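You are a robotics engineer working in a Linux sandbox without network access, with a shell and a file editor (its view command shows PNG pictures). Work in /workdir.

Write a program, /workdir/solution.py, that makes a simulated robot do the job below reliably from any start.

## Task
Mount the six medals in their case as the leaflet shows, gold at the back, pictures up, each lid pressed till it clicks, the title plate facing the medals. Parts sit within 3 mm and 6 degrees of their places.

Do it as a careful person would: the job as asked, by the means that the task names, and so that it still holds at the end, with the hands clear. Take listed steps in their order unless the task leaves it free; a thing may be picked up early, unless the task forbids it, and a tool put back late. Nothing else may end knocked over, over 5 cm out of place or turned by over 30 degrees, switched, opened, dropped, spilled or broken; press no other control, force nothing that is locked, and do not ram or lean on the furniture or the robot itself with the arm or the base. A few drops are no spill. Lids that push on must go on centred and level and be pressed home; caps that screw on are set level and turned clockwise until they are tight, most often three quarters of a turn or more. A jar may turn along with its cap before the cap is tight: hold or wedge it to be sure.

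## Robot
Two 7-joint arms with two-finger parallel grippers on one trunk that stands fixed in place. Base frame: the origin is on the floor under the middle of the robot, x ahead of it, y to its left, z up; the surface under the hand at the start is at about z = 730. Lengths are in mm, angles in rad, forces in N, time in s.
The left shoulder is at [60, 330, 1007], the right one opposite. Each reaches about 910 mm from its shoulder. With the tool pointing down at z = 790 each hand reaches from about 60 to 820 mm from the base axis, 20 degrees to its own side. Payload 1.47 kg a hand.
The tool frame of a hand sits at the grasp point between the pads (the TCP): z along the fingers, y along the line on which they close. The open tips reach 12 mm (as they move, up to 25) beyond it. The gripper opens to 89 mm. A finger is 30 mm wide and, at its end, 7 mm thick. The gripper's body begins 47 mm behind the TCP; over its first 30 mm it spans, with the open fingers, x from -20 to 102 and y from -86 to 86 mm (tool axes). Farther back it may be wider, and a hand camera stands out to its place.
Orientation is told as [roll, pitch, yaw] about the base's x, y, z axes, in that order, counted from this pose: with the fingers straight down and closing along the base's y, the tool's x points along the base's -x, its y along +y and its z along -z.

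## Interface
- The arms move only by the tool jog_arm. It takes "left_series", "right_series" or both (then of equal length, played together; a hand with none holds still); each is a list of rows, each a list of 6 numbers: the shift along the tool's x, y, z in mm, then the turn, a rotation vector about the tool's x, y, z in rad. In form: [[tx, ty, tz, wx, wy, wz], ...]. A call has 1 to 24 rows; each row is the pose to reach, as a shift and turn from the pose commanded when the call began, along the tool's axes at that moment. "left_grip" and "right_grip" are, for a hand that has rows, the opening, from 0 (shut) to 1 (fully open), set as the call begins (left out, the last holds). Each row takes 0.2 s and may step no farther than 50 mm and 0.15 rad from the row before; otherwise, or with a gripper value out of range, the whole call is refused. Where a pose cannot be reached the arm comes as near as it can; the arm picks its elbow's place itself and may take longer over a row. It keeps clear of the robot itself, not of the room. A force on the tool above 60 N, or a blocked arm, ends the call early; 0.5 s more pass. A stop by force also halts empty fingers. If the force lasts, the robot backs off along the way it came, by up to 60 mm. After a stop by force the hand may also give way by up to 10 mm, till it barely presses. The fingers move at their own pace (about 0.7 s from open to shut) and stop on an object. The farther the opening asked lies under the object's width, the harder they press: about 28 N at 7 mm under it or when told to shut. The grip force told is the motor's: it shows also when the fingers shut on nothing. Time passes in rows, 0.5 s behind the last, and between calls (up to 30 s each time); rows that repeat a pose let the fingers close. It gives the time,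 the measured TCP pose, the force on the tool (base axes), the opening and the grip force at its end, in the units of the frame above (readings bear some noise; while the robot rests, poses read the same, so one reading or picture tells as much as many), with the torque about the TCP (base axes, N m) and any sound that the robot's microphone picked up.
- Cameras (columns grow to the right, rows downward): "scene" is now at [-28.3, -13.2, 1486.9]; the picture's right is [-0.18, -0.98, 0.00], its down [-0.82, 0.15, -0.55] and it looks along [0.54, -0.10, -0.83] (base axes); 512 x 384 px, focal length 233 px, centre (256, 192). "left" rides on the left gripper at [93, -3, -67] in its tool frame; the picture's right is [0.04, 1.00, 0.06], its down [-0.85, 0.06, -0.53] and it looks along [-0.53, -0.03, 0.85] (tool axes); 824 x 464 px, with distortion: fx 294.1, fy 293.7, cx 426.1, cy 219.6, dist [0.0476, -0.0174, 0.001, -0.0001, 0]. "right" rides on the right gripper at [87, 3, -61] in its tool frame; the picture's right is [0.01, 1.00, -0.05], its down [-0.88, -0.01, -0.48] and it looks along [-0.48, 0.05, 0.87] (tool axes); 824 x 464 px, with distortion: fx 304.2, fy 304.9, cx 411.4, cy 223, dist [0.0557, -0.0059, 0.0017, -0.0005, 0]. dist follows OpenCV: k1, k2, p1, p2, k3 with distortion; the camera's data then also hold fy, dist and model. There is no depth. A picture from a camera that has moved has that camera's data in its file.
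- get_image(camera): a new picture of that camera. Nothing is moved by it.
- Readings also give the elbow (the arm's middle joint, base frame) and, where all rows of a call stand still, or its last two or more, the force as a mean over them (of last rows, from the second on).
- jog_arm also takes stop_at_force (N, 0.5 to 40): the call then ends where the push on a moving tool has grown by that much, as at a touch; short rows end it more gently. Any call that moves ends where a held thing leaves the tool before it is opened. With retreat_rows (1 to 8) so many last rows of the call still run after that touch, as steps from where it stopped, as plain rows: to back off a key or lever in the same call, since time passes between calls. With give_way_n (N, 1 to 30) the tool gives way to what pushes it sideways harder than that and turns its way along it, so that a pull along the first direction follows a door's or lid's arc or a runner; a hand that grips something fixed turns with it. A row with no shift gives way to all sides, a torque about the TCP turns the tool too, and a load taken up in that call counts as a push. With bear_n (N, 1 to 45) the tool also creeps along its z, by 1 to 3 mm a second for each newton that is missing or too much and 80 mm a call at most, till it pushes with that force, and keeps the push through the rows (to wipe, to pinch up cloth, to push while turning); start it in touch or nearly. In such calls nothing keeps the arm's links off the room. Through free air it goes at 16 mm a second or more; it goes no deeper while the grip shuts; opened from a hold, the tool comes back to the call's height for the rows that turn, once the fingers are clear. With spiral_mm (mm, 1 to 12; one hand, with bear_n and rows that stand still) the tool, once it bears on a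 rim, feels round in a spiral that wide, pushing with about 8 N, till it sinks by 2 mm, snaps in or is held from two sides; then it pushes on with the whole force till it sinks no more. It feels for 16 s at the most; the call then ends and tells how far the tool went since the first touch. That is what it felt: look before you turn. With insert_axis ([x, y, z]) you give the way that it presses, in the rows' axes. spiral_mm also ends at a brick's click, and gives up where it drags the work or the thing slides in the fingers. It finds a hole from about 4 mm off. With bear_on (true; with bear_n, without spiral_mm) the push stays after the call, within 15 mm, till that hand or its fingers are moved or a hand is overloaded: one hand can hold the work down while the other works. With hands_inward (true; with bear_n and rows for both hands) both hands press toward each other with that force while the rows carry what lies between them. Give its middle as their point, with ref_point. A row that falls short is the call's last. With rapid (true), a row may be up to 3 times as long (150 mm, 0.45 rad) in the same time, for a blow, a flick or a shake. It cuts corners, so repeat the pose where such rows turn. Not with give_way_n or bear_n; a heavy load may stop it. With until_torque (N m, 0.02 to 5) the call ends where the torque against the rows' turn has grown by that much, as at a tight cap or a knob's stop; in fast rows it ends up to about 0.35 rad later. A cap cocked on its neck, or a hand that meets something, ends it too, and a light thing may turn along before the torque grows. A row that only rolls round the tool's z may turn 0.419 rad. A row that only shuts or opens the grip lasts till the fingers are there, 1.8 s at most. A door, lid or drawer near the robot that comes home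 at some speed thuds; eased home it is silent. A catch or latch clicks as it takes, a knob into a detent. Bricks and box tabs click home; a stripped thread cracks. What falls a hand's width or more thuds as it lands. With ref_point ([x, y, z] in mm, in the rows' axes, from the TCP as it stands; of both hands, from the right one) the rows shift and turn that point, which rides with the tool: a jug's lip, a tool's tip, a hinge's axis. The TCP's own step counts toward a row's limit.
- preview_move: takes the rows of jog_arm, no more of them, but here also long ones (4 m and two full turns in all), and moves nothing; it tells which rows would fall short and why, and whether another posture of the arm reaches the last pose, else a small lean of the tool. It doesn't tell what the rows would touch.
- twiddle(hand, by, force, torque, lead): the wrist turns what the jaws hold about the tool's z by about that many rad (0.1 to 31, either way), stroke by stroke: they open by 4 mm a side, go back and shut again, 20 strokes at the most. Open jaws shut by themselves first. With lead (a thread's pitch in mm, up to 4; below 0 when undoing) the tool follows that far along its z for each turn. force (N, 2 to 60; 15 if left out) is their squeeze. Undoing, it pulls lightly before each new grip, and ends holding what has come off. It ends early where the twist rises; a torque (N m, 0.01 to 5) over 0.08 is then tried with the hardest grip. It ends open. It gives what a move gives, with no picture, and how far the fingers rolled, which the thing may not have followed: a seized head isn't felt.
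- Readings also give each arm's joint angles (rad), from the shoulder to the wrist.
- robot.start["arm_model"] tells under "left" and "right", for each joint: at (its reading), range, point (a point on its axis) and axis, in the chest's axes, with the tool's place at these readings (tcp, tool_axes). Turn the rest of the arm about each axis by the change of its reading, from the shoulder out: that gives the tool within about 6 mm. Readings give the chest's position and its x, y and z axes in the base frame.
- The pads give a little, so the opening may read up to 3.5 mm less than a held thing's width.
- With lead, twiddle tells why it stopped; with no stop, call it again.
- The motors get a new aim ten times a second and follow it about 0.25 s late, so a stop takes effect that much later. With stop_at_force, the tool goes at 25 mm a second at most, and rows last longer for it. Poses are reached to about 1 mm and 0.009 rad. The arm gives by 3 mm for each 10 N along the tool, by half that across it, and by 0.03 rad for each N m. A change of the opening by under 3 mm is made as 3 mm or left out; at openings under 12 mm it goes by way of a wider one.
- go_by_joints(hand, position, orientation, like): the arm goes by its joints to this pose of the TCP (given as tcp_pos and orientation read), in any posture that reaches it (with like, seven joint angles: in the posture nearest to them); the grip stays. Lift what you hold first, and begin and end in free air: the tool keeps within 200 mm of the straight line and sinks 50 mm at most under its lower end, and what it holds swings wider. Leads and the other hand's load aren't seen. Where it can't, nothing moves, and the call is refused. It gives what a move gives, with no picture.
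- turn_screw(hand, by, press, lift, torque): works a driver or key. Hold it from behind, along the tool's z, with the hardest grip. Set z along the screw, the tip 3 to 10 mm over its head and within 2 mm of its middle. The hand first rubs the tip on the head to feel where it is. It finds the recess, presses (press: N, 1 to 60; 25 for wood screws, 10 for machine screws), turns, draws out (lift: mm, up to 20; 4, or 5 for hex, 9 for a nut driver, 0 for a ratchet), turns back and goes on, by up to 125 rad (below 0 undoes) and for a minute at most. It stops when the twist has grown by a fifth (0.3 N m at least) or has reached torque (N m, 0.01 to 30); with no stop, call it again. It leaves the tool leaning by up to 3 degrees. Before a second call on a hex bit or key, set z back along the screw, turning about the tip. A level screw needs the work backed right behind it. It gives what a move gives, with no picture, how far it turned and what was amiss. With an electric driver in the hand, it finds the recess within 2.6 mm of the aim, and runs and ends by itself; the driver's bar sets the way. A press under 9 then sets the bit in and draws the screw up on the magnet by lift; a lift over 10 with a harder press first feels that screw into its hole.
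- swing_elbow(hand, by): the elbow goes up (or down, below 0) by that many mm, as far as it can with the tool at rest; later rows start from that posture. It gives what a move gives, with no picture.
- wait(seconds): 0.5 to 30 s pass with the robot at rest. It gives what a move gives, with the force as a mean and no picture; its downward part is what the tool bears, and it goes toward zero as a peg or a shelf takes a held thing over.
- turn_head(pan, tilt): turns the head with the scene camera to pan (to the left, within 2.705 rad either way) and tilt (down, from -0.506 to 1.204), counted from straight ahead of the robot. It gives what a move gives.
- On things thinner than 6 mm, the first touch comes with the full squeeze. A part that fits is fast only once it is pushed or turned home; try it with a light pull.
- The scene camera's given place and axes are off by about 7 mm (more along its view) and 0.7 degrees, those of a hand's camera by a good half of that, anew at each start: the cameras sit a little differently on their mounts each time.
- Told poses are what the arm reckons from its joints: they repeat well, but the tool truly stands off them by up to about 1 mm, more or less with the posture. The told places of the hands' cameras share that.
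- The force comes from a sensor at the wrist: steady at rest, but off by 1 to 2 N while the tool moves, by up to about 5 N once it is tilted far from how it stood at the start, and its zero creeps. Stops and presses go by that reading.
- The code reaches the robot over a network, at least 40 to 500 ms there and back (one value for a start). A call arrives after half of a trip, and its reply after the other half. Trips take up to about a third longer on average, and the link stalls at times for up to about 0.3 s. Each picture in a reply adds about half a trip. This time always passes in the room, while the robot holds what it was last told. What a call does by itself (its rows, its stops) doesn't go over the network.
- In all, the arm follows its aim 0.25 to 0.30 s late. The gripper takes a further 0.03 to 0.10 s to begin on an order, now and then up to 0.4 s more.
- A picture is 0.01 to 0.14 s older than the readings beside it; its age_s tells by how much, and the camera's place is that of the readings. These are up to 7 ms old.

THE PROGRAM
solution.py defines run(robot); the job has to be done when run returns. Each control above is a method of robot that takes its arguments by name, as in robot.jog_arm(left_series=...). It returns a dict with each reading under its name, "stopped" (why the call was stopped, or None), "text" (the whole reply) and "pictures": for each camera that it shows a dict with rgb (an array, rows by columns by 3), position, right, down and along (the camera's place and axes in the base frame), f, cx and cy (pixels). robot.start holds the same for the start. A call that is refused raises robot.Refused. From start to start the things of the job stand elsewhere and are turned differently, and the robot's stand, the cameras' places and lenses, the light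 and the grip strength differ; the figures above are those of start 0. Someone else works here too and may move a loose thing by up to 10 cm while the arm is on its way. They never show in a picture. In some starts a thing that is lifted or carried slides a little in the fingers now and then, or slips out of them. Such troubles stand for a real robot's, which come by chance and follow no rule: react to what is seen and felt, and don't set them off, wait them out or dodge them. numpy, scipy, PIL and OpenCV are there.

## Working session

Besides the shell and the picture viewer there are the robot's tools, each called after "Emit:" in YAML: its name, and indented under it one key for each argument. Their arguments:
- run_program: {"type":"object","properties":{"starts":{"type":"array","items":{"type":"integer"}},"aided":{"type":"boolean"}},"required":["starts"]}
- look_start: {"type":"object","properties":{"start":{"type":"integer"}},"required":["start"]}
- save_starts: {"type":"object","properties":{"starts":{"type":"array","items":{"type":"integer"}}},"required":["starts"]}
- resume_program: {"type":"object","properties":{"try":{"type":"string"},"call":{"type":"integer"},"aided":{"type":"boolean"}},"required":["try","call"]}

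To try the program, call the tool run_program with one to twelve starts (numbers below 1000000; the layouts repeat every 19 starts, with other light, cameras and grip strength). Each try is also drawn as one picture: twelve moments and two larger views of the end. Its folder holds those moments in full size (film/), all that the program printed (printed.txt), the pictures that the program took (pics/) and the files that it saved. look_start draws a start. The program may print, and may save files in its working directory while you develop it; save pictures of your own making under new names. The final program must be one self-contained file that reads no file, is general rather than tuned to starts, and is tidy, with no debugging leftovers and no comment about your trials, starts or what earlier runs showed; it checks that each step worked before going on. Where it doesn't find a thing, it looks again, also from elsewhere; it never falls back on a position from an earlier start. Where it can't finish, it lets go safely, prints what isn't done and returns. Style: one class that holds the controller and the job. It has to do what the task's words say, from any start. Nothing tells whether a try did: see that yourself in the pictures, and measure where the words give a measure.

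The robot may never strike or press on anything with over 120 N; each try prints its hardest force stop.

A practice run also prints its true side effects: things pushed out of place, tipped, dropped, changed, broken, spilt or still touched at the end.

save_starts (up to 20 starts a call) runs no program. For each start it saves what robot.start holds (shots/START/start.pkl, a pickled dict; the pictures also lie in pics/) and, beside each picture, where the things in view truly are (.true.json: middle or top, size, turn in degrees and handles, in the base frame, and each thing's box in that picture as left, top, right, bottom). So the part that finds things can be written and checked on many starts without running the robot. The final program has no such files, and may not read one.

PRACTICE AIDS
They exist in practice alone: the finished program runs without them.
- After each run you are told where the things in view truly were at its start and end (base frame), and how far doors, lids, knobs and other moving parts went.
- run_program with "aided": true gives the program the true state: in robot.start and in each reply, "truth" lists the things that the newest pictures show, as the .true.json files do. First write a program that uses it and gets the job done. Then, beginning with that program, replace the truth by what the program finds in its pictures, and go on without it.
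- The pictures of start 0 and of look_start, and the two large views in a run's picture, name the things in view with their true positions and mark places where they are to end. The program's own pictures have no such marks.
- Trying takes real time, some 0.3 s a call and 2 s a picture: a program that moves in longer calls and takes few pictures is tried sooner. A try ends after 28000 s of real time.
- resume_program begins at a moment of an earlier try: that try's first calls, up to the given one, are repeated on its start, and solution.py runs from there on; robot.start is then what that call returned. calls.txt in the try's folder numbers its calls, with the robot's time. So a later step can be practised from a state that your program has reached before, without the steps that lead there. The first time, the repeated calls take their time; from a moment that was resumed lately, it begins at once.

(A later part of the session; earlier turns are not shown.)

```bash
cd /workdir && sed -n 1,440p dev/p2_job.py
```

```text
# ----------------------------------------------------------------- the job

class MedalMounter:
    """Drives the arms, one at a time, and does the job. A step that fails raises RuntimeError."""

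    def __init__(self, robot):
        self.robot = robot
        self.troubles = (RuntimeError, ValueError, IndexError, robot.Refused)
        self.hands = [SimpleNamespace(name=name, side=side, shoulder=SHOULDER * [1, side, 1],
                                      arm=robot.start["arm_model"][name], mounts=[], error=np.zeros(11),
                                      calibrated=False, case_top=None) for name, side in SIDE.items()]
        self.hand = self.hands[0]  # the hand at work; the other one is parked
        self.read(robot.start)
        self.parked = False
        self.held = None
        self.clicked = False
        self.mishaps = 0
        self.case = None
        self.board = None  # the case's frame as first seen, which is the mat's too
        self.loose = []
        self.obstacles = []  # each x, y, z and radius
        self.stacks = {hole: [] for hole in HOLES}
        self.closed = set()
        self.plate = None
        self.plate_mounted = False

    @property
    def tips(self):
        return tip_height(self.pose, self.opening)

    @property
    def scale(self):
        return self.case[4]

    @property
    def mat(self):
        return self.case[2] - CASE_HEIGHT * self.scale

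    # Moving and sensing.

    def read(self, readings):
        """Takes in the working hand's readings. Its true pose stands off the told one by `drift`."""
        hand, name = self.hand, self.hand.name
        told = unwound(hand, np.r_[readings[name + "_tcp_pos"], readings[name + "_orientation"][::-1]])
        self.readings = readings
        self.twists = joint_twists(hand.arm, readings[name + "_joint angles"])
        self.drift = drift_of(told, hand.error[6:] @ self.twists)
        self.aim = self.pose = told + self.drift
        self.opening = readings[name + "_grip_width"]
        self.force = np.array(readings[name + "_force"])

    def jog(self, *goals, step=48.0, rest=2, opening=None, **options):
        """Moves through the poses; tells whether the hand got to the last one."""
        path, name = path_through([self.aim, *goals], step), self.hand.name
        start, *path = np.array(path + path[-1:] * rest) - self.drift
        if opening is not None:
            options[name + "_grip"] = float(np.clip(opening / FULL_OPENING, 0, 1))
        for first in range(0, len(path), 24):
            axes, poses = axes_of(start), path[first:first + 24]
            options[name + "_series"] = [
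                np.r_[(pose - start)[:3] @ axes, Rotation.from_matrix(axes.T @ axes_of(pose)).as_rotvec()].tolist()
                for pose in poses]
            self.read(self.robot.jog_arm(**options))
            self.parked = False
            self.clicked |= any(sound in str(self.readings.get("heard")) for sound in ("click", "snap"))
            if self.readings["stopped"] or "out of reach" in self.readings["text"] or "bear_n" in options:
                return False
            start = poses[-1]
            self.aim = start + self.drift
        return True

    def move(self, *goals, **options):
        if not self.jog(*goals, **options):
            raise RuntimeError(self.readings["stopped"] or "a pose was out of reach")

    def grip(self, opening):
        self.jog(rest=4, opening=opening)

    def holds(self, width):
        squeeze = self.readings[self.hand.name + "_gripper_force"]
        return squeeze > 5 and max(width - 4.5, 1) < self.opening < width + 2

    def push(self, depth, force):
        """Feels straight down by `depth` at most; tells whether it met something."""
        self.jog(lifted(self.aim, -depth), step=1.0, stop_at_force=force)
        return bool(self.readings["stopped"])

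    def land(self, goal, depth, force=3.0):
        """Comes down gently to a pose, and by `depth` beyond it; tells whether it met something."""
        if not self.jog(lifted(goal, 4.0), step=4.0, stop_at_force=5.0):
            return bool(self.readings["stopped"])
        self.aim = shifted(self.aim, (self.pose - self.aim)[:3] / 2)
        self.jog(lifted(goal, 3.0), lifted(goal, -depth), step=1.0, stop_at_force=force)
        return bool(self.readings["stopped"])

    def travel(self, goal, height=50.0, via=(), **options):
        """Goes to a pose, over the points `via`, with the finger tips at least `height` over the mat."""
        goal = unwound(self.hand, goal)
        way = [self.aim, *(np.r_[point[:2], goal[2:]] for point in via), goal]
        way = [lifted(pose, max(self.mat + height - tip_height(pose, 40.0), 0)) for pose in way]
        way = path_through([self.aim, *way, goal], 30.0 if self.held else 44.0)
        self.move(*(drawn_in(self.hand, pose) for pose in way[1:-1]), goal, **options)

    def swing_elbow(self, rise):
        self.read(self.robot.swing_elbow(hand=self.hand.name, by=rise))

    def raise_elbow(self):
        if self.readings[self.hand.name + "_elbow"][2] < SHOULDER[2] + 70:
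            self.swing_elbow(90.0)

    def park(self):
        """Takes the hand out of the other one's way and puts its elbow up."""
        if self.parked:
            return
        hand, across = self.hand, 380.0
        if self.case is not None:
            across = max(across, hand.side * self.case[1] + 320)
            clear = np.r_[min(self.aim[0], self.case[0] - 60), self.aim[1], self.mat + 260, self.aim[3], 0, 0]
            with suppress(RuntimeError):
                self.travel(drawn_in(hand, clear), 90.0, rest=0)
        self.read(self.robot.go_by_joints(hand=hand.name, position=[400.0, hand.side * across, 1040.0],
                                          orientation=[0.0, 0.0, hand.side * 0.6], like=ELBOW_UP))
        self.parked = True
        log("  parked", hand.name, self.readings[hand.name + "_joint angles"])  #dbg

    def use(self, hand):
        if hand is not self.hand:
            self.park()
            self.hand = hand
            self.read(self.readings)
            self.case[2] = hand.case_top or self.case[2]

    def use_nearer_hand(self, point):
        self.use(self.nearer_hand(point))
        self.raise_elbow()

    def nearer_hand(self, point):
        return min(self.hands, key=lambda hand: apart(point, hand.shoulder) - 40 * (hand is self.hand))

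    def look(self):
        """A view from the hand's camera, with the fingers masked. It also tells the pose best."""
        hand = self.hand
        view = make_view(self.robot.get_image(camera=hand.name)["pictures"][hand.name])
        if not hand.calibrated:
            hand.mounts.append(np.r_[[view.eye - self.pose[:3]], view.axes] @ axes_of(self.pose))
        mount = np.mean(hand.mounts, axis=0)
        axes = view.axes.T @ mount[1:]
        self.aim = unwound(hand, np.r_[view.eye - axes @ mount[0], tool_angles(axes)]) + self.drift
        view.pose, view.tips, view.twists = self.aim, tip_height(self.aim, self.opening), self.twists
        fingers = (from_tool(view.pose, solid) for solid in finger_solids(self.opening))
        view = without(corrected(view, hand.error), *fingers)
        keep(self, view)  #dbg
        return view

    def look_from(self, pose, **options):
        pose[3] += self.hand.side * max(WRIST_RANGE[0] - wrist_turn(self.hand, pose), 0)
        self.travel(drawn_in(self.hand, pose), rest=3, **options)
        return self.look()

    def look_at(self, target, distance, yaw=0.0, pitch=0.0, opening=FULL_OPENING):
        """Points the camera at the target from that far, turned inward by `yaw`, and looks."""
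        mount = np.mean(self.hand.mounts, axis=0)
        pose = pose_for(target, mount[0] + distance * mount[3], self.hand.side * yaw, pitch)
        return self.look_from(pose, opening=opening)

    # Finding the case and the parts.

    def spot_case(self):
        """Takes the hands aside and finds the case roughly with the head's camera."""
        for hand in self.hands:
            self.hand, self.parked = hand, False
            self.read(self.readings)
            self.look()
            self.park()
        for pan, tilt in ((0.0, 0.95), (0.5, 0.95), (-0.5, 0.95), (0.0, 0.7)):
            self.robot.turn_head(pan=pan, tilt=tilt)
            view = make_view(self.robot.get_image(camera="scene")["pictures"]["scene"])
            self.case = search_case(view, [600.0, 0.0, 760.0], (350, 500), [0.95, 1.0, 1.05])
            if self.case is not None:
                self.board = self.case.copy()
                return True
        raise RuntimeError("the case was not found")

    def calibrate(self, hand):
        """Measures the errors of an arm and its camera, the set's scale and the heights, on the case."""
        self.use(hand)
        change = 0.12 * (self.mishaps % 3)
        view = self.look_at(self.case[:3], 320.0, 2 * change, opening=70.0)
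        rough = search_case(view, self.case[:3], (240, 280), np.arange(0.85, 1.16, 0.05))
        if rough is None:
            raise RuntimeError("the hand's camera did not find the case")
        case = np.r_[view.eye + (rough[:3] - view.eye) / rough[4], rough[3], 1.0, 0.0, 0.0]
        views, sightings = [], []

        def sighted(view, touching=False):
            found = fit_case(view, case, [15, 15, 15, 0.05, 0, 0.02, 0.02], reaches=(24, 16, 8, 4))
            log("  sighting", found.values, found.score)  #dbg
            if found.score > 0.6:
                views.append(view)
                sightings.append(found.values)
            elif not touching:
                raise RuntimeError("the case was not where it had been")
            return hand_eye(views, sightings, view if touching else None)

        case = sighted(view)[1]
        for rise, x, y, distance, yaw, pitch in CALIBRATION_VIEWS:
            if rise:
                self.swing_elbow(rise)
            target = case[:3] + [x, hand.side * y, 0.0]
            case = sighted(self.look_at(target, distance, yaw * (1 - change), pitch + change / 2, opening=70.0))[1]
        poses = [pose_for(on_case(case, x, HOLE_Y[1] + hand.side * 76.0), hold_point(70.0, 0.0, 0.0), case[3])
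                 for x in (-12.0, -40.0, -70.0)]
        pose = drawn_in(hand, min(poses, key=lambda pose: max(overreach(hand, pose), 0)))
        self.travel(lifted(pose, 14.0))
        if not self.push(28.0, 3.0):
            raise RuntimeError("the fingers did not find the case's top")
        view = self.look()
        self.move(drawn_in(hand, lifted(self.aim, 40.0)), rest=0)
        error, case, misfit = sighted(view, touching=True)
        log("calibrated", hand.name, error[:6], error[6:] * 1000, case, misfit, "head", self.board[:4] - case[:4])  #dbg
        if misfit > 0.6:
            raise RuntimeError("the views of the case do not agree")
        hand.error, hand.calibrated, hand.case_top, self.case = error, True, case[2], case
        self.read(self.readings)
        if apart(self.case, self.board) < 45:
            self.board = self.case.copy()
        return True

    def find_case(self):
        view = self.look_at(self.case[:3], 280.0, 0.4 * (self.mishaps % 3))
        rough = search_case(view, self.case[:3], (240, 280), [self.scale])
        self.measure_case(view, self.case if rough is None else rough)

    def measure_case(self, view, start):
        filled = [hole for hole in HOLES if self.stacks[hole]]
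        found = fit_case(view, start, [5, 5, 0.5, 0.03, 0, 0.002, 0.002], filled, (12, 8, 4))
        log("  case", found.values - self.case, found.score)  #dbg
        if found.score < 0.55:
            raise RuntimeError("the case was no longer where it had been")
        self.case[:4] = found.values[:4]
        self.hand.case_top = self.case[2]

    def on_mat(self, x, y, height=0.0):
        return np.r_[on_case(self.board, x, y)[:2], self.mat + height * self.scale]

    def beside_case(self, points):
        return outside(self.case, -CASE_HALF, CASE_HALF, points)

    def beyond_mat(self, points):
        return outside(self.board, *MAT_OUTLINE, points)

    def grounds_at(self, point, margin=0.0):
        """The heights of those of the case, the mat and the table that lie open near a point."""
        case, mat = self.beside_case(point), self.beyond_mat(point)
        grounds = {self.case[2]: case, self.mat: max(mat, -case), self.mat - MAT_THICKNESS * self.scale: -mat}
        return [height for height, distance in grounds.items() if distance <= margin]

    def discs_in(self, view, near, half):
        """The round things that a view shows on the case, on the mat and next to it."""
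        return [disc for ground in self.grounds_at(near, max(half))
                for disc in find_discs(view, np.r_[near[:2], ground + 7.5], half, self.scale)
                if ground in self.grounds_at(disc.centre, 6.0) and self.beyond_mat(disc.centre) < 120]

    def note(self, discs):
        """Adds those of the round things to the loose parts that are neither known nor mounted."""
        for disc in sorted(discs, key=lambda d: -d.score * unit(d.view.eye - d.centre)[2]):
            if any(apart(part.centre, disc.centre) < 18 for part in self.loose):
                continue
            part = identify([disc.view], disc, self.scale)
            log(" disc", disc.centre, disc.radius, disc.score, part and (part.kind, part.size, part.score), self.beside_case(disc.centre))  #dbg
            if not part or self.is_of_case(part):
                continue
            unlikely = ((self.beyond_mat(disc.centre) > 25 and disc.score < 0.85)
                        or (self.beside_case(disc.centre) < 0 and part.kind == "lid"))
            if part.score > (0.76 if unlikely else 0.55):
                part.tried, part.inspected = [], False
                self.loose.append(part)

    def is_of_case(self, part):
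        """Tells whether what looks like a part is a hole, or what is mounted in one."""
        hole = min(HOLES, key=lambda hole: apart(hole_centre(self.case, hole), part.centre))
        return (apart(hole_centre(self.case, hole), part.centre) < 7
                and (part.kind == "lid" or part.kind in self.stacks[hole] or len(self.stacks[hole]) > 1))

    def survey(self, hand):
        """Lists the loose parts on this hand's side anew, from other places after each mishap."""
        self.use(hand)
        shift, discs = (0.0, 50.0, -50.0, 25.0, -25.0)[self.mishaps % 5], []
        for x, y in ((-130, 110), (-110, 320), (50, 320), (60, 150)):
            target = self.on_mat(x + shift / 2, hand.side * (y + shift), 8.0)
            discs += self.discs_in(self.look_at(target, 300.0, abs(shift) / 80, 0.15 * (x < 0)), target, (170, 190))
        self.loose = [part for part in self.loose if hand.side * (part.centre[1] - self.case[1]) < 0]
        self.note(discs)
        return True

    def note_obstacles(self):
        self.obstacles = [(*self.on_mat(x, y), 9.0) for x, y in PEDESTALS + RAILS]
        with suppress(RuntimeError):
            self.find_plate()
            self.obstacles += [(*self.plate[:3] + part_axes(self.plate)[:, 1] * along, 7.0) for along in range(-48, 49, 6)]
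        return True

    def inspect(self, part):
        """Looks closely at a part from two places, and notes what it is and how it lies."""
        self.use_nearer_hand(part.centre)
        hand, views = self.hand, []
        inward = np.array([10.0, 55.0 * np.sign(self.case[1] - part.centre[1]), 0.0])
        care = {"stop_at_force": 6.0} if self.beyond_mat(part.centre) > 25 else {}
        for point, height in ((part.centre + inward, 90.0), (part.centre, 50.0)):
            yaw = max(hand.side * bearing(hand, point) + WRIST_RANGE[0] + 0.05, 0.35 * (self.mishaps % 3))
            pose = leaning(hand, np.r_[point[:2], self.mat + height], 60.0, hand.side * yaw)
            views.insert(0, self.look_from(pose, opening=75.0, **care))
        discs = self.discs_in(views[0], part.centre, (70, 70))
        found = identify(views, next((disc for disc in discs if apart(disc.centre, part.centre) < 25), part), self.scale)
        part.inspected = True
        log("inspect", part.kind, part.size, part.centre, "->", found)  #dbg
        if not found or found.score < 0.55 or self.is_of_case(found):
            part.kind = None
            raise RuntimeError("a part was not where it had been seen")
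        vars(part).update(vars(found))
        self.forget(part)
        self.loose.append(part)

    def forget(self, part):
        self.loose = [other for other in self.loose if apart(other.centre, part.centre) > 18]

    # Planning a grip.

    def support_of(self, part):
        """The height of the ground beside a level part and of the part over it; None if it lies askew."""
        options = [(ground, 0.0) for ground in self.grounds_at(part.centre, 4.0)]
        if part.kind in METALS:
            options.append((self.mat, PEDESTAL_HEIGHT * self.scale))
        underside = part.centre[2] - HEIGHT[part.kind] * self.scale / 2
        level = np.linalg.norm(part.slant) < 0.12
        return next((option for option in options if level and abs(sum(option) - underside) < 3.5), None)

    def gap(self, points, part):
        """How near each point comes to the obstacles and to the other parts."""
        things = [(*other.centre, other.radius) for other in self.loose if other.kind and other is not part]
        things += self.obstacles
        if self.beside_case(part.centre) < 0:
            things += [(*hole_centre(self.case, hole), HOLE_RADIUS[hole[1]] - 4) for hole in HOLES if self.stacks[hole]]
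        things = np.array(things)
        return (apart(points[..., None, :], things) - things[:, 3]).min(-1)

    def finger_room(self, part, pose):
        """How much room the open fingers have beside a part."""
        outline = from_tool(pose, np.array([
            (x, side * (part.radius + y), tip_length(2 * part.radius)) for side in (1, -1)
            for x, y in ((-16, 5), (0, 5), (16, 5), (-16, 13), (16, 13), (-10, 20), (0, 20), (10, 20))]))
        rooms = [self.gap(outline, part)]
        if self.beside_case(part.centre) > 0:
            rooms.append(self.beside_case(outline) - 2)
        if part.centre[2] < self.mat - 1:
            rooms.append(self.beyond_mat(outline) - 2)
        return np.min(rooms)

    def overhang(self, pose):
        """How far the gripper's body stands out behind or beside the mat, or hangs too low."""
        body = from_tool(pose, np.array([(0, 75, -60), (0, -75, -60), (115, 20, -55), (115, -20, -55), (-40, 0, -150)]))
        beyond = outside(self.board, *(MAT_OUTLINE + [[-300, -40], [15, 40]]), body).max()
        return max(beyond, 3 * (self.mat + 38 - body[:, 2].min()), 0)

    def grips(self, hand, part, pitch, offset):
        """Lists the poses for taking a part that is to lie level when the hand leans by `pitch`."""
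        normal = UP if self.support_of(part) else turned([*part.slant, 0.0])[:, 2]
        underside = part.centre - normal * HEIGHT[part.kind] * self.scale / 2
        for turn in np.arange(WRIST_RANGE[0] + 0.03, WRIST_RANGE[1], 0.08):
            yaw = bearing(hand, part.centre) + hand.side * turn
            ahead, across, up = normal @ about_z(yaw)
            pose = pose_for(underside, offset, yaw, pitch + np.arctan2(ahead, up))
            if abs(across) < 0.1 and pose[4] > -0.5 and reaches(hand, pose):
                risk = (max(6 - self.finger_room(part, pose), 0) ** 2 / 8 + (self.overhang(pose) / 25) ** 2
                        + 20 * abs(across) + sum(2 * np.cos(yaw - tried) ** 8 for tried in part.tried))
                yield SimpleNamespace(hand=hand, pose=pose, offset=offset, pitch=pitch, risk=risk,
                                      cost=risk + 8 * (pitch ** 2 + pose[4] ** 2) + 4 * abs(pitch))

    def plans(self, part, target, pitches, protrusion, yaw_range):
        """Lists the ways for one hand to bring a part's underside to the target, a medal upright."""
        yaws = self.case[3] + np.array([0, 0.15, -0.15, 0.3, -0.3, 0.5, -0.5, 0.7, -0.7])
        for hand, pitch in product(self.hands, pitches):
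            offset = hold_point(2 * part.radius, pitch, protrusion)

            def can_put(yaw):
                return (abs(wrapped(yaw - self.case[3])) <= yaw_range
                        and reaches(hand, unwound(hand, pose_for(target, offset, yaw, pitch))))

            free_yaw = next(filter(can_put, yaws), None)
            for plan in self.grips(hand, part, pitch, offset) if free_yaw is not None else ():
                plan.yaw = wrapped(plan.pose[3] + self.case[3] - part.turn) if part.kind in METALS else free_yaw
                if can_put(plan.yaw):
                    plan.end = pose_for(target, offset, plan.yaw, pitch)
                    plan.cost += (0.3 * abs(plan.pose[3] - plan.yaw) + abs(plan.yaw - self.case[3])
                                  + 0.5 * (hand is not self.hand) + max(-hand.side * part.centre[1], 0) / 100)
                    yield plan

    def plan_to_hole(self, part):
        support = self.support_of(part)
        if not support:
            return None
        most = {"capsule": 0.17, "lid": 0.33}.get(part.kind, 0.33 if support[1] else 0.01)
        plans = [SimpleNamespace(**vars(plan), hole=hole) for hole in self.holes_for(part)
                 for plan in self.plans(part, self.mouth(part.kind, hole), -np.arange(0, most, 0.08),
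                                        PROTRUSION[part.kind], 0.71)]
        return min(plans, key=lambda plan: plan.cost, default=None)

    def plan_to_mat(self, part, spots):
        """Plans to set a part down on a spot from which a hand can take it on to its hole."""
        takers = [hand for hand, hole in product(self.hands, self.holes_for(part))
                  if leaning(hand, hole_centre(self.case, hole, 10.0), 40.0, self.case[3])[4] > -0.13] or self.hands

        def cost(spot):
            reach = min(overreach(hand, np.r_[spot + 25 * UP, 0, 0, 0]) for hand in takers)
            return apart(spot, part.centre) + apart(spot, self.on_mat(-80.0, 0.0)) + 20 * max(reach + 10, 0)

        for spot in sorted(spots, key=cost)[::len(spots) // 20 + 1][:8]:
            plans = self.plans(part, spot, np.arange(-6, 6) * 0.08, min(PROTRUSION[part.kind], -1.0), np.pi)
            plan = min(plans, key=lambda plan: plan.cost, default=None)
            if plan:
                return SimpleNamespace(**vars(plan), hole=None)
        return None

    def free_spots(self, part):
        """Places to set a part down on: for a medal the empty pedestals, else bare mat."""
        if part.kind in METALS:
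            others = [other for other in self.loose if other.kind and other is not part]
            tops = [self.on_mat(x, y, PEDESTAL_HEIGHT) for x, y in PEDESTALS]
            return [top for top in tops if self.beside_case(top) > part.radius + 20
                    and all(apart(top, other.centre) > part.radius + other.radius + 16 for other in others)]
        ground = self.on_mat(-50.0, self.hand.side * 200.0)
        spots = bare_spots(self.look_at(ground, 330.0, 0.0, 0.15), ground, (200, 300), part.radius + 8)
        room = np.minimum(self.gap(spots, part), self.beside_case(spots))
        return spots[room > min(part.radius + 24, room.max() - 4)]

    def plan(self, part):
        """Plans to take a part to its hole or, if it lies askew, crowded or too far, to a better place."""
        direct = self.plan_to_hole(part)
```

```bash
cd /workdir && sed -n 440,870p dev/p2_job.py
```

```text
        direct = self.plan_to_hole(part)
        if direct and direct.risk < 3:
            return direct
        staged = self.plan_to_mat(part, self.free_spots(part))
        if not (direct or staged):
            part.tried.append(0.0)
            raise RuntimeError("no way was found to take a part")
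        return direct if not staged or (direct and direct.risk < staged.risk + 2) else staged

    # Taking and placing round parts.

    def pick(self, part, plan):
        self.use(plan.hand)
        width, height = 2 * part.radius, HEIGHT[part.kind] * self.scale
        opening = width + np.clip(10 + self.finger_room(part, plan.pose), 5, 12)
        self.travel(lifted(plan.pose, 40.0), opening=opening, rest=1)
        self.move(lifted(plan.pose, 20.0), stop_at_force=6.0)
        found = fit_part([self.look()], part.kind, part.size, self.scale, [*part.centre, *part.slant],
                         [3, 3, 0.3, 0.02, 0.02])
        shift = found.values[:3] - part.centre
        log("pick", self.hand.name, plan.pose, "pitch", plan.pitch, "yaw", plan.yaw, "cost", plan.cost, plan.risk, plan.hole or plan.end[:3], "shift", shift, found.score)  #dbg
        part.tried.append(plan.pose[3])
        if found.score < 0.45 or np.linalg.norm(shift) > 4:
            raise RuntimeError("a part was no longer where it had been")
        goal, centre, support = shifted(plan.pose, shift), found.values[:3], self.support_of(part)
        if support:
            ground = centre[2] - height / 2 - support[1]
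            self.land(lifted(goal, ground - tip_height(goal, opening)), 4.5)
            log("  felt", self.tips - support[0], support[1], self.tips - ground, self.readings[self.hand.name + "_elbow"][2], self.readings[self.hand.name + "_joint angles"])  #dbg
            error = self.tips - ground if self.tips > ground - 2.8 else 0.0
            if error > 2.5:
                raise RuntimeError("the fingers did not come down beside a part")
            goal, centre, ground = lifted(goal, error), centre + error * UP, ground + error
        else:
            ground = self.tips if self.land(goal, 0.5) else self.tips - 10
        goal = lifted(goal, max(ground - 0.6 - tip_height(goal, width), 0))
        self.move(goal)
        self.grip(width - 9)
        log("  gripped", self.opening - width, self.readings[self.hand.name + "_gripper_force"], self.force, (self.pose - goal)[:3])  #dbg
        if not self.holds(width):
            raise RuntimeError("the fingers did not get hold of a part")
        self.forget(part)
        self.held = SimpleNamespace(part=part, width=width, height=height, source=goal,
                                    centre=(centre - goal[:3]) @ axes_of(goal), up=UP @ tool_axes(0.0, plan.pitch))
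        self.move(lifted(goal, 14.0), np.r_[lifted(goal, 28.0)[:4], plan.pitch, 0.0], step=7.0, rest=0)

    def let_go(self):
        self.grip(max(self.opening + 7, 14))
        self.held = None
        self.jog(lifted(self.aim, 25.0), step=8.0)

    def set_down(self, pose):
        """Takes what the hand holds to that pose if it can, lowers it till it rests, and lets go."""
        with suppress(RuntimeError):
            self.travel(lifted(pose, 30.0), 50.0 + self.held.height / 3, rest=0)
            self.move(lifted(pose, 20.0), rest=1)
        if self.holds(self.held.width):
            self.land(lifted(self.aim, pose[2] - self.aim[2]), 15.0)
        self.let_go()

    def measure_held(self, view):
        """Notes how the part sits between the fingers; gives a medal's turn."""
        held, axes = self.held, axes_of(view.pose)
        what = ([view], held.part.kind, held.part.size, self.scale)
        start = np.r_[from_tool(view.pose, held.centre), np.cross(UP, axes @ held.up)[:2]]
        found = fit_part(*what, start, [4, 4, 0.1, 0.2, 0.2], (16, 10, 6, 4))
        if held.part.kind in METALS:
            ray = unit(found.values[:3] - view.eye)
            centre = view.eye + ray * (ray @ (start[:3] - view.eye))
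        else:
            found = fit_part(*what, found.values, [3, 3, 3, 0.2, 0.2], (4, 3))
            centre = found.values[:3]
        log("  held", (centre - start[:3]) @ axes, found.values[3:] - [0, 0, self.case[3]], found.score)  #dbg
        if not self.holds(held.width) or found.score < 0.45 or np.linalg.norm(found.values[3:5]) > 0.3:
            raise RuntimeError("a part did not sit well between the fingers")
        held.centre, held.up = (centre - view.pose[:3]) @ axes, part_axes(found.values)[:, 2] @ axes
        return found.values[5]

    def holes_for(self, part):
        below = {"capsule": 0, "lid": 2}.get(part.kind, 1)
        return [(metal, part.size) for metal in METALS
                if len(self.stacks[metal, part.size]) == below and (below != 1 or metal == part.kind)]

    def mouth(self, kind, hole):
        """The middle of the rim that a part of this kind has to pass."""
        return hole_centre(self.case, hole, 0.0 if kind == "capsule" else HEIGHT["capsule"] - HOLE_DEPTH)

    def lane_to(self, hole):
        """Points that lead to a hole between the two rows, over none of the other holes."""
        side = np.sign((self.aim[:3] - self.case[:3]) @ about_z(self.case[3])[:, 1])
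        if side * HOLE_Y[hole[1]] > 50:
            return [on_case(self.case, HOLE_X[hole[0]], side * 130.0)]
        lane = np.mean(list(HOLE_X.values()))
        return [on_case(self.case, lane, y) for y in (side * 130.0, HOLE_Y[hole[1]] + side * 20.0)]

    def insert(self, plan):
        """Brings the held part down into its seat."""
        held, kind = self.held, self.held.part.kind
        self.travel(lifted(plan.end, 18.0), via=self.lane_to(plan.hole), rest=3)
        for nudge in [np.zeros(3), np.zeros(3), *(0.8 * ring(4)[0])]:
            view = self.look()
            turn = self.measure_held(view)
            self.measure_case(view, self.case)
            mouth = self.mouth(kind, plan.hole) + nudge
            yaw = self.aim[3] + wrapped(self.case[3] - turn) * (kind in METALS)
            level = np.arctan2(held.up[0], -held.up[2])
            pitch = level if abs(level - plan.pitch) > 0.05 else plan.pitch
            goal = pose_for(mouth, held.centre - held.up * held.height / 2, yaw, pitch)
            self.land(lifted(goal, max(mouth[2] - tip_height(goal, held.width), 0)), 7.0, 2.5)
            for force in (7.0, 0.0):
                log("  landed", kind, plan.hole, (goal - self.pose)[:3], "tips", self.tips - mouth[2], self.force)  #dbg
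                if goal[2] - self.pose[2] > 1.8 or (kind != "lid" and self.tips - mouth[2] < 1.2):
                    return
                if force:
                    self.push(8.0, force)
            self.move(lifted(self.aim, 10.0), rest=3)
        raise RuntimeError("a part did not go into its seat")

    def pinch(self, point, width, yaw, turn=0.0):
        """Shuts the finger tips to `width` round a point, which centres what lies there, and turns them."""
        pose = leaning(self.hand, point, width, yaw)
        self.travel(lifted(pose, 20.0), opening=width + 18)
        self.move(pose, stop_at_force=4.0)
        self.grip(width)
        self.move(np.r_[point + about_z(turn) @ (pose[:3] - point), pose[3] + turn, pose[4:]], rest=1)
        self.let_go()

    def secure(self, kind, hole):
        """Makes sure that a part lies in its seat, a medal upright; centres or turns it where not."""
        seat = hole_centre(self.case, hole, SEAT_HEIGHT[kind] + HEIGHT[kind] / 2 - HOLE_DEPTH)
        ahead = bearing(self.hand, seat) + self.hand.side * WRIST_RANGE[0]
        for attempt in range(5):
            found = fit_part([self.look()], kind, hole[1], self.scale, [*seat, 0, 0], [2, 2, 1, 0.1, 0.1],
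                             floor=self.case[2])
            log("  seated?", kind, hole, found.values[:3] - seat, found.values[3:] - [0, 0, self.case[3]], found.score)  #dbg
            seated = (found.score > 0.5 and np.linalg.norm(found.values[:3] - seat) < 3.5
                      and np.linalg.norm(found.values[3:5]) < 0.09)
            turn = wrapped(self.case[3] - found.values[5]) * (kind in METALS)
            if seated and (abs(turn) < 0.07 or attempt == 4):
                return
            log("NOT SEATED")  #dbg
            if seated:
                turn = np.clip(turn, -0.8, 0.8)
                yaw = ahead + self.hand.side * max(-self.hand.side * turn, 0)
                self.pinch(hole_centre(self.case, hole, 0.6), 2 * CAPSULE_RADIUS[hole[1]] * self.scale - 4, yaw, turn)
            elif attempt < 4:
                yaws = ahead + self.hand.side * (attempt % 2) * np.array([1.4, 1.0, 0.6])
                yaw = next((yaw for yaw in yaws if reaches(self.hand, leaning(self.hand, seat, 40.0, yaw))), ahead)
                self.pinch(self.mouth(kind, hole) + 0.8 * UP, 2 * radius_of(kind, hole[1]) * self.scale + 0.5, yaw)
        raise RuntimeError("a part did not settle in its seat")

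    def press(self, hole):
        """Presses the middle of a lid with shut fingers, harder and harder, till it clicks.

        The hand gives way sideways, or the arm's flex would shove the mat.
        """
        top = hole_centre(self.case, hole, SEAT_HEIGHT["lid"] + HEIGHT["lid"] - HOLE_DEPTH)
        pose = leaning(self.hand, top, 0.0, self.aim[3])
        self.travel(lifted(pose, 22.0), 45.0, opening=0.0, rest=4)
        self.land(lifted(pose, 2.0), 6.0)
        log("  lid top", self.tips - top[2], self.opening, self.clicked)  #dbg
        for force in (12, 20, 30, 45):
            if not self.clicked:
                self.jog(rest=8, bear_n=force, give_way_n=2.0, insert_axis=(-UP @ axes_of(self.aim)).tolist())
                log("  pressed", force, self.tips - top[2], self.force, self.clicked)  #dbg
        if self.clicked:
            self.closed.add(hole)
        self.jog(lifted(self.aim, 35.0), step=10.0, rest=1)
        self.aim = self.pose

    def close_lids(self):
        """Presses once more each lid that has not clicked."""
        for hole in sorted(set(HOLES) - self.closed):
            self.use_nearer_hand(hole_centre(self.case, hole))
            self.find_case()
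            self.clicked = False
            self.press(hole)
        return True

    def mount(self, part):
        plan = self.plan(part)
        self.pick(part, plan)
        if not plan.hole:
            self.set_down(plan.end)
            part.centre, part.tried = np.r_[from_tool(self.aim, plan.offset)[:2], self.mat + 8], []
            self.loose.append(part)
            return
        self.clicked = False
        try:
            self.insert(plan)
        except RuntimeError:
            log("TROUBLE in insert", traceback.format_exc()[-200:])  #dbg
            fell_on_seat = apart(from_tool(self.aim, plan.offset), hole_centre(self.case, plan.hole)) < 6
            if self.holds(self.held.width) or not fell_on_seat:
                raise
        self.let_go()
        self.secure(part.kind, plan.hole)
        self.stacks[plan.hole].append(part.kind)
        if part.kind == "lid":
            self.press(plan.hole)

    def lacking(self, kind):
        return [hole for hole in HOLES if kind not in self.stacks[hole] and (kind not in METALS or hole[0] == kind)]

    def doubtful(self):
        """The parts, seen only from afar, of which more are listed than there can be."""
        listed = [(part.kind, part.size) for part in self.loose]
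        return [part for part in self.loose if not part.inspected and
                listed.count((part.kind, part.size)) > [size for _, size in self.lacking(part.kind)].count(part.size)]

    def mount_next(self, kind):
        """Deals with one loose part of this kind; tells whether all are mounted."""
        parts = [part for part in self.loose if part.kind == kind and self.holes_for(part)] or self.doubtful()
        if parts:
            part = min(parts, key=lambda p: apart(p.centre, self.aim) + 1000 * len(p.tried)
                       + 400 * (self.nearer_hand(p.centre) is not self.hand) + 800 * (p.score < 0.65))
            self.inspect(part)
            if part.kind == kind and self.holes_for(part):
                self.mount(part)
        else:
            log("TROUBLE none known", kind)  #dbg
            self.mishaps += 1
            for hand in sorted(self.hands, key=lambda hand: hand is not self.hand):
                self.survey(hand)
        return not self.lacking(kind)

    # The title plate.

    def plate_candidates(self):
        """Yields where the plate was last seen, then what looks like it on the mat."""
        if self.plate is not None:
            yield self.plate
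        for x, y in ((-140, 0), (-90, 200), (-90, -200)):
            self.use_nearer_hand(self.on_mat(x, y))
            ground = self.on_mat(x, y)
            views = [self.look_at(ground, 260.0, yaw + 0.2 * (self.mishaps % 3), pitch)
                     for yaw, pitch in ((0.0, -0.2), (0.0, 0.35), (1.4, 0.0))]
            yield from search_plate(views, ground, self.board)

    def find_plate(self):
        """Notes the middle of the plate that stands on the mat, and which way its lettered face looks."""
        for rough in self.plate_candidates():
            self.use_nearer_hand(rough)
            above = np.r_[rough[:3] + 64 * UP, wrapped(2 * rough[5]) / 2 + self.hand.side * np.pi / 2, 0.0, 0.0]
            if self.overhang(above):
                continue
            plate = fit_plate(self.look_from(above, opening=44.0), rough, self.scale)
            log("plate", rough, plate)  #dbg
            if plate is None:
                continue
            asides = [about_z(plate[5]) @ [x, 0.0, -6.0] + about_z(above[3]) @ [60.0, 0.0, 0.0] for x in (85.0, -85.0)]
            details = [lettering(self.look_from(shifted(above, aside)), plate, self.scale) for aside in asides]
            log("   lettering", np.array(details) * 100)  #dbg
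            if max(details) > 2 * min(details) + 0.015:
                self.plate = np.r_[plate[:5], plate[5] + np.pi * np.argmax(details)]
                return
        raise RuntimeError("the title plate was not found")

    def plan_plate(self, plate, foot, most_lean):
        """The most upright grip with which a hand can set the plate on a point, facing forward, or None."""
        axes, half = part_axes(plate), PLATE_HALF * self.scale
        ways = product(np.arange(-2, 7) * 0.15, (0.0, 14.0, -14.0, 28.0, -28.0), {0.0, most_lean})
        for pitch, along, lean in sorted(ways, key=lambda way: 3 * abs(way[0]) + abs(way[1]) / 25 + 15 * way[2]):
            plans = []
            for hand, quarter in product(self.hands, (1, -1)):
                pose = unwound(hand, pose_for(plate[:3] + axes @ [0.0, along, -half[2]],
                                              hold_point(4.0, pitch, PROTRUSION["plate"]),
                                              plate[5] + quarter * np.pi / 2, pitch))
                plan = SimpleNamespace(hand=hand, lean=lean, width=2 * half[0], height=2 * half[2], source=pose,
                                       centre=(plate[:3] - pose[:3]) @ axes_of(pose), axes=axes_of(pose).T @ axes)
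                plan.end = plate_pose(hand, plan, foot, self.case[3] + np.pi, lean)
                if reaches(hand, pose) and reaches(hand, plan.end):
                    plans.append(plan)
            if plans:
                return min(plans, key=lambda p: max(wrist_turn(p.hand, p.source), wrist_turn(p.hand, p.end)))
        return None

    def pick_plate(self, plan):
        self.use(plan.hand)
        self.travel(lifted(plan.source, 40.0), 55.0, opening=30.0, rest=3)
        self.raise_elbow()
        plate = fit_plate(self.look(), self.plate, self.scale)
        log("pick plate", self.hand.name, plan.source, plan.end, plan.lean, plate is not None and plate - self.plate)  #dbg
        if plate is None or apart(plate, self.plate) > 6:
            raise RuntimeError("the title plate was no longer where it had been")
        plan.source = pose_for(plate[:3], plan.centre, plan.source[3] + plate[5] - self.plate[5], plan.source[4])
        self.move(lifted(plan.source, 30.0), plan.source, stop_at_force=4.0, opening=18.0)
        self.grip(0.0)
        log("  gripped", self.opening, self.readings[self.hand.name + "_gripper_force"], self.force, self.pose - plan.source)  #dbg
        if not self.holds(plan.width):
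            raise RuntimeError("the fingers did not get hold of the title plate")
        self.held = plan
        self.move(lifted(self.aim, 18.0), step=4.0, rest=0)

    def slot_pose(self, across=0.0, along=0.0):
        """The pose that sets the held plate's foot on the slot's mouth, or so far off it."""
        mouth = on_case(self.case, *(SLOT + [across, along, 0.0]))
        return plate_pose(self.hand, self.held, mouth, self.case[3] + np.pi, self.held.lean)

    def feel_plate(self):
        """Sets the plate down beside the slot, to note how far it stands out of the fingers."""
        self.measure_case(self.look(), self.case)
        goal = self.slot_pose(across=-4.5)
        if not self.land(lifted(goal, 2.0), 8.0):
            raise RuntimeError("the title plate did not meet the rim of its slot")
        log("  felt plate", goal - self.pose)  #dbg
        self.held.centre = self.held.centre + (goal[2] - self.pose[2]) * UP @ axes_of(goal)
        self.move(lifted(self.aim, 4.0), lifted(self.slot_pose(), 10.0), rest=3)

    def measure_plate(self):
        """Notes where the slot is and where the plate's end lies between the fingers."""
        view = self.look()
        held, axes = self.held, axes_of(view.pose)
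        self.measure_case(view, self.case)
        outward = [1, np.sign(held.axes[0, 1]), 1]
        shift = plate_offset(view, from_tool(view.pose, held.centre), axes @ held.axes * outward, self.scale)
        log("  held plate", shift @ axes)  #dbg
        held.centre = held.centre + shift @ axes * [1, 0, 1]

    def insert_plate(self):
        """Lowers the plate into its slot, feeling for it to either side if it meets the rim."""
        self.travel(lifted(self.held.end, 16.0), 62.0, [on_case(self.case, -90.0, 0.0)], rest=3)
        self.feel_plate()
        for nudge in product((0.0, 0.5, -0.5), (0.0, 0.6, -0.6, 1.2, -1.2, 1.9, -1.9)):
            self.measure_plate()
            goal = self.slot_pose(*nudge)
            self.land(goal, 14.0)
            log("  landed plate", goal - self.pose, self.force, self.readings[self.hand.name + "_torque"])  #dbg
            if goal[2] - self.pose[2] > 3:
                self.push(12.0, 8.0)
                log("  pushed plate", goal - self.pose, self.force)  #dbg
            if goal[2] - self.pose[2] > 6 or not self.holds(self.held.width):
                self.let_go()
                return
            self.move(lifted(self.aim, 10.0), rest=3)
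        raise RuntimeError("the title plate did not go into its slot")

    def plate_is_seated(self):
        """Tells whether the title shows over the slot, on the side of the medals."""
        seat = np.r_[on_case(self.case, SLOT[0], 0.0, PLATE_SEAT_HEIGHT), 0.0, 0.0, self.case[3] + np.pi]
        view = self.look_at(seat[:3], 190.0, 0.0, -0.15)
        log("  plate seated?", lettering(view, seat, self.scale))  #dbg
        return lettering(view, seat, self.scale) > 0.04

    def mount_plate(self):
        """Puts the plate in its slot, or first turns it round on the mat; tells whether it is in."""
        self.find_plate()
        slot = on_case(self.case, *SLOT)
        plan = self.plan_plate(self.plate, slot, 0.03)
        if plan:
            self.pick_plate(plan)
            self.insert_plate()
            self.plate_mounted = self.plate_is_seated()
            return self.plate_mounted
        for x, y in product((-50.0, 10.0), (self.hand.side * 210.0, -self.hand.side * 210.0)):
            stood = np.r_[self.on_mat(x, y, PLATE_HALF[2]), 0.0, 0.0, self.case[3] + np.pi]
            plan = self.plan_plate(self.plate, self.on_mat(x, y), 0.0)
            if plan and self.beside_case(stood[:3]) > 65 and self.plan_plate(stood, slot, 0.0):
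                self.pick_plate(plan)
                self.set_down(plan.end)
                self.plate = stood
                return False
        raise RuntimeError("no hand reaches both the title plate and the slot")

    # The whole job.

    def release(self):
        """Puts back what the hand holds, and takes the hand away."""
        if self.held and self.holds(self.held.width):
            self.set_down(self.held.source)
        elif not self.parked:
            self.let_go()

    def recover(self):
        """Frees the hand, finds the case again and looks round the place of a mishap."""
        if self.hand.mounts: self.look()  #dbg
        self.release()
        place = self.aim
        self.park()
        if self.hand.calibrated:
            self.find_case()
            target = np.r_[place[:2], self.mat]
            self.note(self.discs_in(self.look_at(target, 260.0, 0.4 * (self.mishaps % 3), 0.2), target, (150, 170)))

    def persist(self, attempts, step, *arguments):
        """Repeats a step till it tells that it is done; tells whether it got there."""
        troubled = False
        for _ in range(attempts):
            try:
                if troubled:
                    self.recover()
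                troubled = False
                if step(*arguments):
                    return True
            except self.troubles as trouble:
                print(f"Looking again, because {str(trouble)[:120]}")
                log("TROUBLE", trouble, "" if isinstance(trouble, RuntimeError) else traceback.format_exc())  #dbg
                self.mishaps += 1
                troubled = True
        return False

    def report(self):
        left = [f"{kind} of the {SIZES[size]} {metal} place" for metal, size in HOLES
                for kind in ("capsule", "medal", "lid")[len(self.stacks[metal, size]):]]
        left += [f"click of the {SIZES[size]} {metal} lid" for metal, size in HOLES
                 if "lid" in self.stacks[metal, size] and (metal, size) not in self.closed]
        left += [] if self.plate_mounted else ["title plate"]
        print("Not done: " + ", ".join(left) if left else "The medals and the title plate are mounted.")

    def run(self):
        steps = [(3, self.spot_case)]
        for hand in self.hands:
            steps += [(4, self.calibrate, hand), (3, self.survey, hand)]
        steps += [(3, self.note_obstacles), *((24, self.mount_next, kind) for kind in ("capsule", *METALS, "lid")),
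                  (3, self.close_lids), (7, self.mount_plate)]
        for step in steps:
            if not self.persist(*step):
                break
        with suppress(*self.troubles):
            self.release()
        with suppress(*self.troubles):
            self.park()
        self.report()


def run(robot):
    MedalMounter(robot).run()
```

```bash
cd /workdir/dev && cat p9_debug.py x_drop.py dr.py build.sh ed.py lg.sh kv.py pv.py st.py; ls ../runs | tail -30
```

```text
import pickle, copy, traceback, time as _time
np.set_printoptions(suppress=True, precision=3, linewidth=250)
_LOG = []; _KEPT = []; _STATE = SimpleNamespace(calls=0, t=0.0, cost={})
def _fmt(a):
    if isinstance(a, (float, np.floating)): return f"{a:.2f}"
    if isinstance(a, np.ndarray) and a.ndim == 1: return "[" + " ".join(f"{v:.2f}" if i < 3 else f"{v:.3f}" for i, v in enumerate(a)) + "]"
    if isinstance(a, tuple): return "(" + " ".join(map(_fmt, a)) + ")"
    if isinstance(a, SimpleNamespace): return "{" + " ".join(f"{k}={_fmt(v)}" for k, v in vars(a).items() if k not in ("view", "hand")) + "}"
    return str(a)
def log(*a): _LOG.append(f"{_STATE.calls:4d} " + " ".join(map(_fmt, a)))
def extra(r):
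    return [l for l in r.get("text", "").split("\n") if not l.startswith(("left_", "right_", "time", "chest", "head", "left joints", "right joints"))]
def keep(job, view):
    state = copy.deepcopy({k: v for k, v in vars(job).items() if k not in ("robot", "readings", "troubles")})
    v = {k: v for k, v in vars(view).items() if k not in ("rgb", "layers", "free")}
    _KEPT.append((_STATE.calls, job.hand.name, v, job.opening, state))
_SEEN = []
def _truth(r):
    t = r.get("truth")
    if not t: return
    try:
        for th in (t.get("things", sum([v["things"] if isinstance(v, dict) else v for v in t.values() if isinstance(v, (list, dict))], [])) if isinstance(t, dict) else t):
            c = np.array(th.get("centre") or th.get("top"), float)
            if not any(n == th["name"] and np.linalg.norm(c - o) < 2.5 and abs(k - th["tilt"]) < 4 for n, o, k in _SEEN):
                _SEEN.append((th["name"], c, th["tilt"])); log("      TRUE", th["name"], c.tolist(), th["yaw"], th["tilt"])
    except Exception as e:
        if len(_LOG) < 50: log("truth?", repr(e), str(t)[:300])
class _Proxy:
    def __init__(s, r): s._r = r; s.start = r.start; s.Refused = r.Refused
    def __getattr__(s, n):
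        def call(**k):
            t = _time.time(); r = getattr(s._r, n)(**k); _STATE.calls += 1; _STATE.cost[n] = round(_STATE.cost.get(n, 0) + _time.time() - t, 1)
            if n != "get_image":
                e = [l[:200] for l in extra(r) if "as much as was asked" not in l and "mean" not in l and "stops so far" not in l and not l.startswith("truth")]
                if e: log("      <" + n + ">", e)
                _STATE.t = r.get("time", _STATE.t)
            _truth(r)
            return r
        return call
def run(robot):
    t = _time.time()
    try: MedalMounter(_Proxy(robot)).run()
    except Exception: log(traceback.format_exc()); print(traceback.format_exc()[-600:])
    print("calls", _STATE.calls, "sim", _STATE.t, "real", round(_time.time() - t), "cpu", round(_time.process_time()), _STATE.cost)
    open("log.txt", "w").write("\n".join(_LOG) + "\n"); pickle.dump(_KEPT, open("kept.pkl", "wb"))

_DROPS = {"gold": 3, "silver": 3, "capsule": 1, "lid": 2}
_Base = MedalMounter
class MedalMounter(_Base):
    def insert(self, plan):
        part = self.held.part; key = (part.kind, part.size); done = vars(_STATE).setdefault("dropped", [])
        rng = vars(_STATE).setdefault("rng", np.random.default_rng(int(self.case[0] * 1000)))
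        if key in done or [k for k, _ in done].count(part.kind) >= _DROPS[part.kind]:
            return super().insert(plan)
        done.append(key)
        def move(*goals, **o):
            del self.move
            self.move(*goals[:rng.integers(2, len(goals) + 1)], rest=0)
            self.jog(rest=2, opening=self.opening + 6); self.jog(rest=3, opening=max(self.held.width - 9, 0))
            log("DROPPED", key, (self.aim[:3] - self.case[:3]) @ about_z(self.case[3]))
            raise RuntimeError("dropped")
        self.move = move
        return super().insert(plan)
    def mount_plate(self): return True
_print = print
def print(*a):
    if "Looking" not in str(a[0]): _print(*a)
"""dr.py RUN: each injected drop and what followed"""
import glob,re,sys
for f in sorted(glob.glob(f'/workdir/runs/{sys.argv[1]}_*/log.txt')):
    L=open(f).readlines(); print(f.split('/')[3])
    for i,l in enumerate(L):
        if 'DROPPED' in l:
            k,s=re.search(r'\((\w+) (\d)',l).groups(); ev=[]; cur=None
            for m in L[i+1:]:
                w=m.split()
                if len(w)<3: continue
                if w[1]=='inspect':
                    a=(w[2],w[3])==(k,s); b=f'kind={k} size={s}' in m; cur=a or b
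                    if cur: ev.append('i' if a and b else 'i>' + ''.join(re.findall(r'kind=(\w)\w+ size=(\d)',m)[0] if 'kind' in m else '-') if a else '>i')
                elif cur and w[1]=='pick': ev.append('P' if '(' in m else 'S')
                elif cur and w[1]=='TROUBLE': ev.append('!'+''.join(x[0] for x in w[2:9])); cur=False
                elif cur and w[1]=='seated?':
                    ev.append('seat'); cur=False
                    if k in('gold','silver'): break
            print('  ',l.split()[0],k,s,[round(float(x)) for x in re.findall(r'-?\d+\.\d+',l)[:2]],' '.join(ev)[:150])
#!/bin/sh
# build.sh [final]
cd /workdir/dev
if [ "$1" = final ]; then cat p1_vision.py p2_job.py | grep -v '#dbg$' > ../solution.py; else cat p1_vision.py p2_job.py p9_debug.py > ../solution.py; fi
cat p1_vision.py p2_job.py p9_debug.py > cur.py; python3 -m py_compile ../solution.py; rm -rf ../__pycache__; wc -l ../solution.py
"""tiny editing helper: with edit('p2_job.py') as rep: rep(old,new)"""
import contextlib
@contextlib.contextmanager
def edit(f):
    box=[open(f).read()]
    def rep(a,b,to=None):
        s=box[0]; assert s.count(a)==1,(s.count(a),a)
        i=s.index(a); j=s.index(to,i) if to else i+len(a)
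        box[0]=s[:i]+b+s[j:]
    yield rep
    open(f,'w').write(box[0])
#!/bin/sh
# lg.sh RUN from to
awk -v a=$2 -v b=$3 '$1>=a && $1<=b' /workdir/runs/$1/log.txt | grep -v -E "option|settle" | sed -e "s/; the commanded pose[^']*//" | cut -c1-${4:-210}
"""kv.py RUN call call ... : montage of kept views (cropped round the fingers with -c)"""
import sys,glob,pickle,os
from cur import *
import cur
from mont import mont
def rundir(r): return glob.glob(f'/workdir/runs/{r}*')[0] if not os.path.isdir(f'/workdir/runs/{r}') else f'/workdir/runs/{r}'
_C={}
def kept(r):
    if r not in _C:
        d=rundir(r); K=pickle.load(open(d+'/kept.pkl','rb'))
        F=sorted([f for f in glob.glob(d+'/pics/*.png') if 'scene' not in f and '/000_' not in f],key=lambda f:int(os.path.basename(f).split('_')[0]))
        _C[r]={k[0]:(k,f) for k,f in zip(K,F)}
    return _C[r]
def getv(r,call):
    K=kept(r); call=max(c for c in K if c<=call); (c,name,v,op,state),f=K[call]
    rgb=cv2.imread(f)[:,:,::-1].astype(np.float32)
    view=SimpleNamespace(**v,rgb=rgb,layers={},free=np.pad(np.ones(np.subtract(rgb.shape[:2],8),np.uint8),4))
    view=without(view,*(from_tool(view.pose,s) for s in finger_solids(op)))
    job=MedalMounter.__new__(MedalMounter); vars(job).update(copy.deepcopy(state)); job.readings={name+'_grip_width':op}
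    job.hand=[h for h in job.hands if h.name==name][0]
    if 'board' not in state: job.board=job.case; job.held=job.hand.held; job.obstacles=[]; job.mishaps=0
    return view,job,job.hand
def bgr(v): return np.ascontiguousarray(v.rgb[:,:,::-1].astype(np.uint8))
def crop(v,im,point,half=(110,130),k=2,pts=()):
    c=project(v,np.array(point,float)); M=np.array([[-k,0,k*(c[0]+half[1])],[0,-k,k*(c[1]+half[0])]])
    o=cv2.warpAffine(im,M,(int(2*half[1]*k),int(2*half[0]*k)),flags=cv2.INTER_CUBIC)
    for P,col in pts:
        for u in (project(v,P) if P.shape[1]==3 else P): cv2.circle(o,tuple(np.round(M@np.r_[u,1]).astype(int).tolist()),1,col,-1)
    return o
def label(im,t):
    im=np.ascontiguousarray(im); cv2.putText(im,str(t),(5,20),0,.7,(0,255,255),2); return im
if __name__=='__main__':
    a=sys.argv[1:]; c='-c' in a; a=[x for x in a if x!='-c']; ims=[]
    for n in a[1:]:
        v,j,h=getv(a[0],int(n))
        ims.append(label(crop(v,bgr(v),from_tool(v.pose,np.array([0,0,30.])),k=1.5) if c else bgr(v)[::-1,::-1],n))
    mont(ims,4 if c else 2)
"""pv.py RUN x y z [from to [half]]: top-down crops round a point from all views that see it"""
from kv import *
r=sys.argv[1]; P=np.array(sys.argv[2:5],float); lo,hi=(int(a) for a in (sys.argv[5:7] or (0,9999))); half=float((sys.argv[7:] or [70])[0])
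ims=[]
for c in sorted(kept(r)):
    if not lo<=c<=hi: continue
    v=SimpleNamespace(**kept(r)[c][0][2]); u=project(v,P)
    if not(30<u[0]<794 and 20<u[1]<444 and (P-v.eye)@v.axes[2]>0): continue
    v,j,h=getv(r,c); g=level_grid(P,(half,half),half/80)
    ims.append(label(sample(v.rgb,project(v,g))[:,:,::-1].astype(np.uint8),f'{c}{h.name[0]}'))
ims=ims[::max(1,-(-len(ims)//48))]
mont(ims,8)
"""st.py RUN: outliers and statistics of a batch"""
import sys,glob,re,numpy as np
np.set_printoptions(suppress=True,precision=2,linewidth=200)
num=lambda s:[float(x) for x in re.findall(r'-?\d+\.\d+',s)]
S={}
for d in sorted(glob.glob(f'/workdir/runs/{sys.argv[1]}_*'),key=lambda d:int(d.split('start')[1])):
    s=d.split('start')[1]; kind=None; out=[]
    for l in open(d+'/log.txt'):
        w=l.split()
        if len(w)<2: continue
        if w[1]=='inspect':
            kind=w[2]; m=re.search(r'score=([\d.]+)',l)
            if m: S.setdefault('inspect '+kind,[]).append([float(m[1])])
        k='medal' if kind in('gold','silver') else kind
        if w[1]=='held' and w[2]!='plate':
            v=num(l); S.setdefault('held '+k,[]).append(v)
            if abs(v[0])>1.3 or abs(v[2])>1.3 or np.hypot(v[3],v[4])>.07 or v[6]<.6: out.append(f'{w[0]} held {k} {v[0]},{v[2]} tilt {np.hypot(v[3],v[4]):.2f} s{v[6]}')
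        if w[1]=='seated?': S.setdefault('seated '+k,[]).append(num(l))
        if w[1]=='landed' and w[2]!='plate': v=num(l); S.setdefault('landed '+k,[]).append(v[:4])
        if w[1]=='felt': S.setdefault('felt',[]).append(num(l))
        if w[1]=='gripped' and len(num(l))==8: S.setdefault('gripped '+k,[]).append(num(l)[:2])
        if w[1]=='case': S.setdefault('case',[]).append(num(l))
        if w[1]=='pressed' and 'True' in l: S.setdefault('click',[]).append([float(w[2])])
        if w[1] in('TROUBLE','NOT'): out.append(' '.join(w)[:75])
    print(s,'; '.join(out))
if len(sys.argv)>2:
    for k in sorted(S): a=np.array(S[k]); print(k,len(a),'lo',np.percentile(a,2,0),'hi',np.percentile(a,98,0))
011_start51
011_start52
011_start56
011_start63
012_start104
012_start116
012_start117
012_start118
012_start122
012_start123
012_start125
012_start126
012_start128
012_start129
012_start131
012_start43
013_start104
013_start116
013_start118
014_start104
014_start116
014_start118
015_start104
015_start116
015_start118
015_start128
015_start133
015_start134
015_start138
015_start139
```

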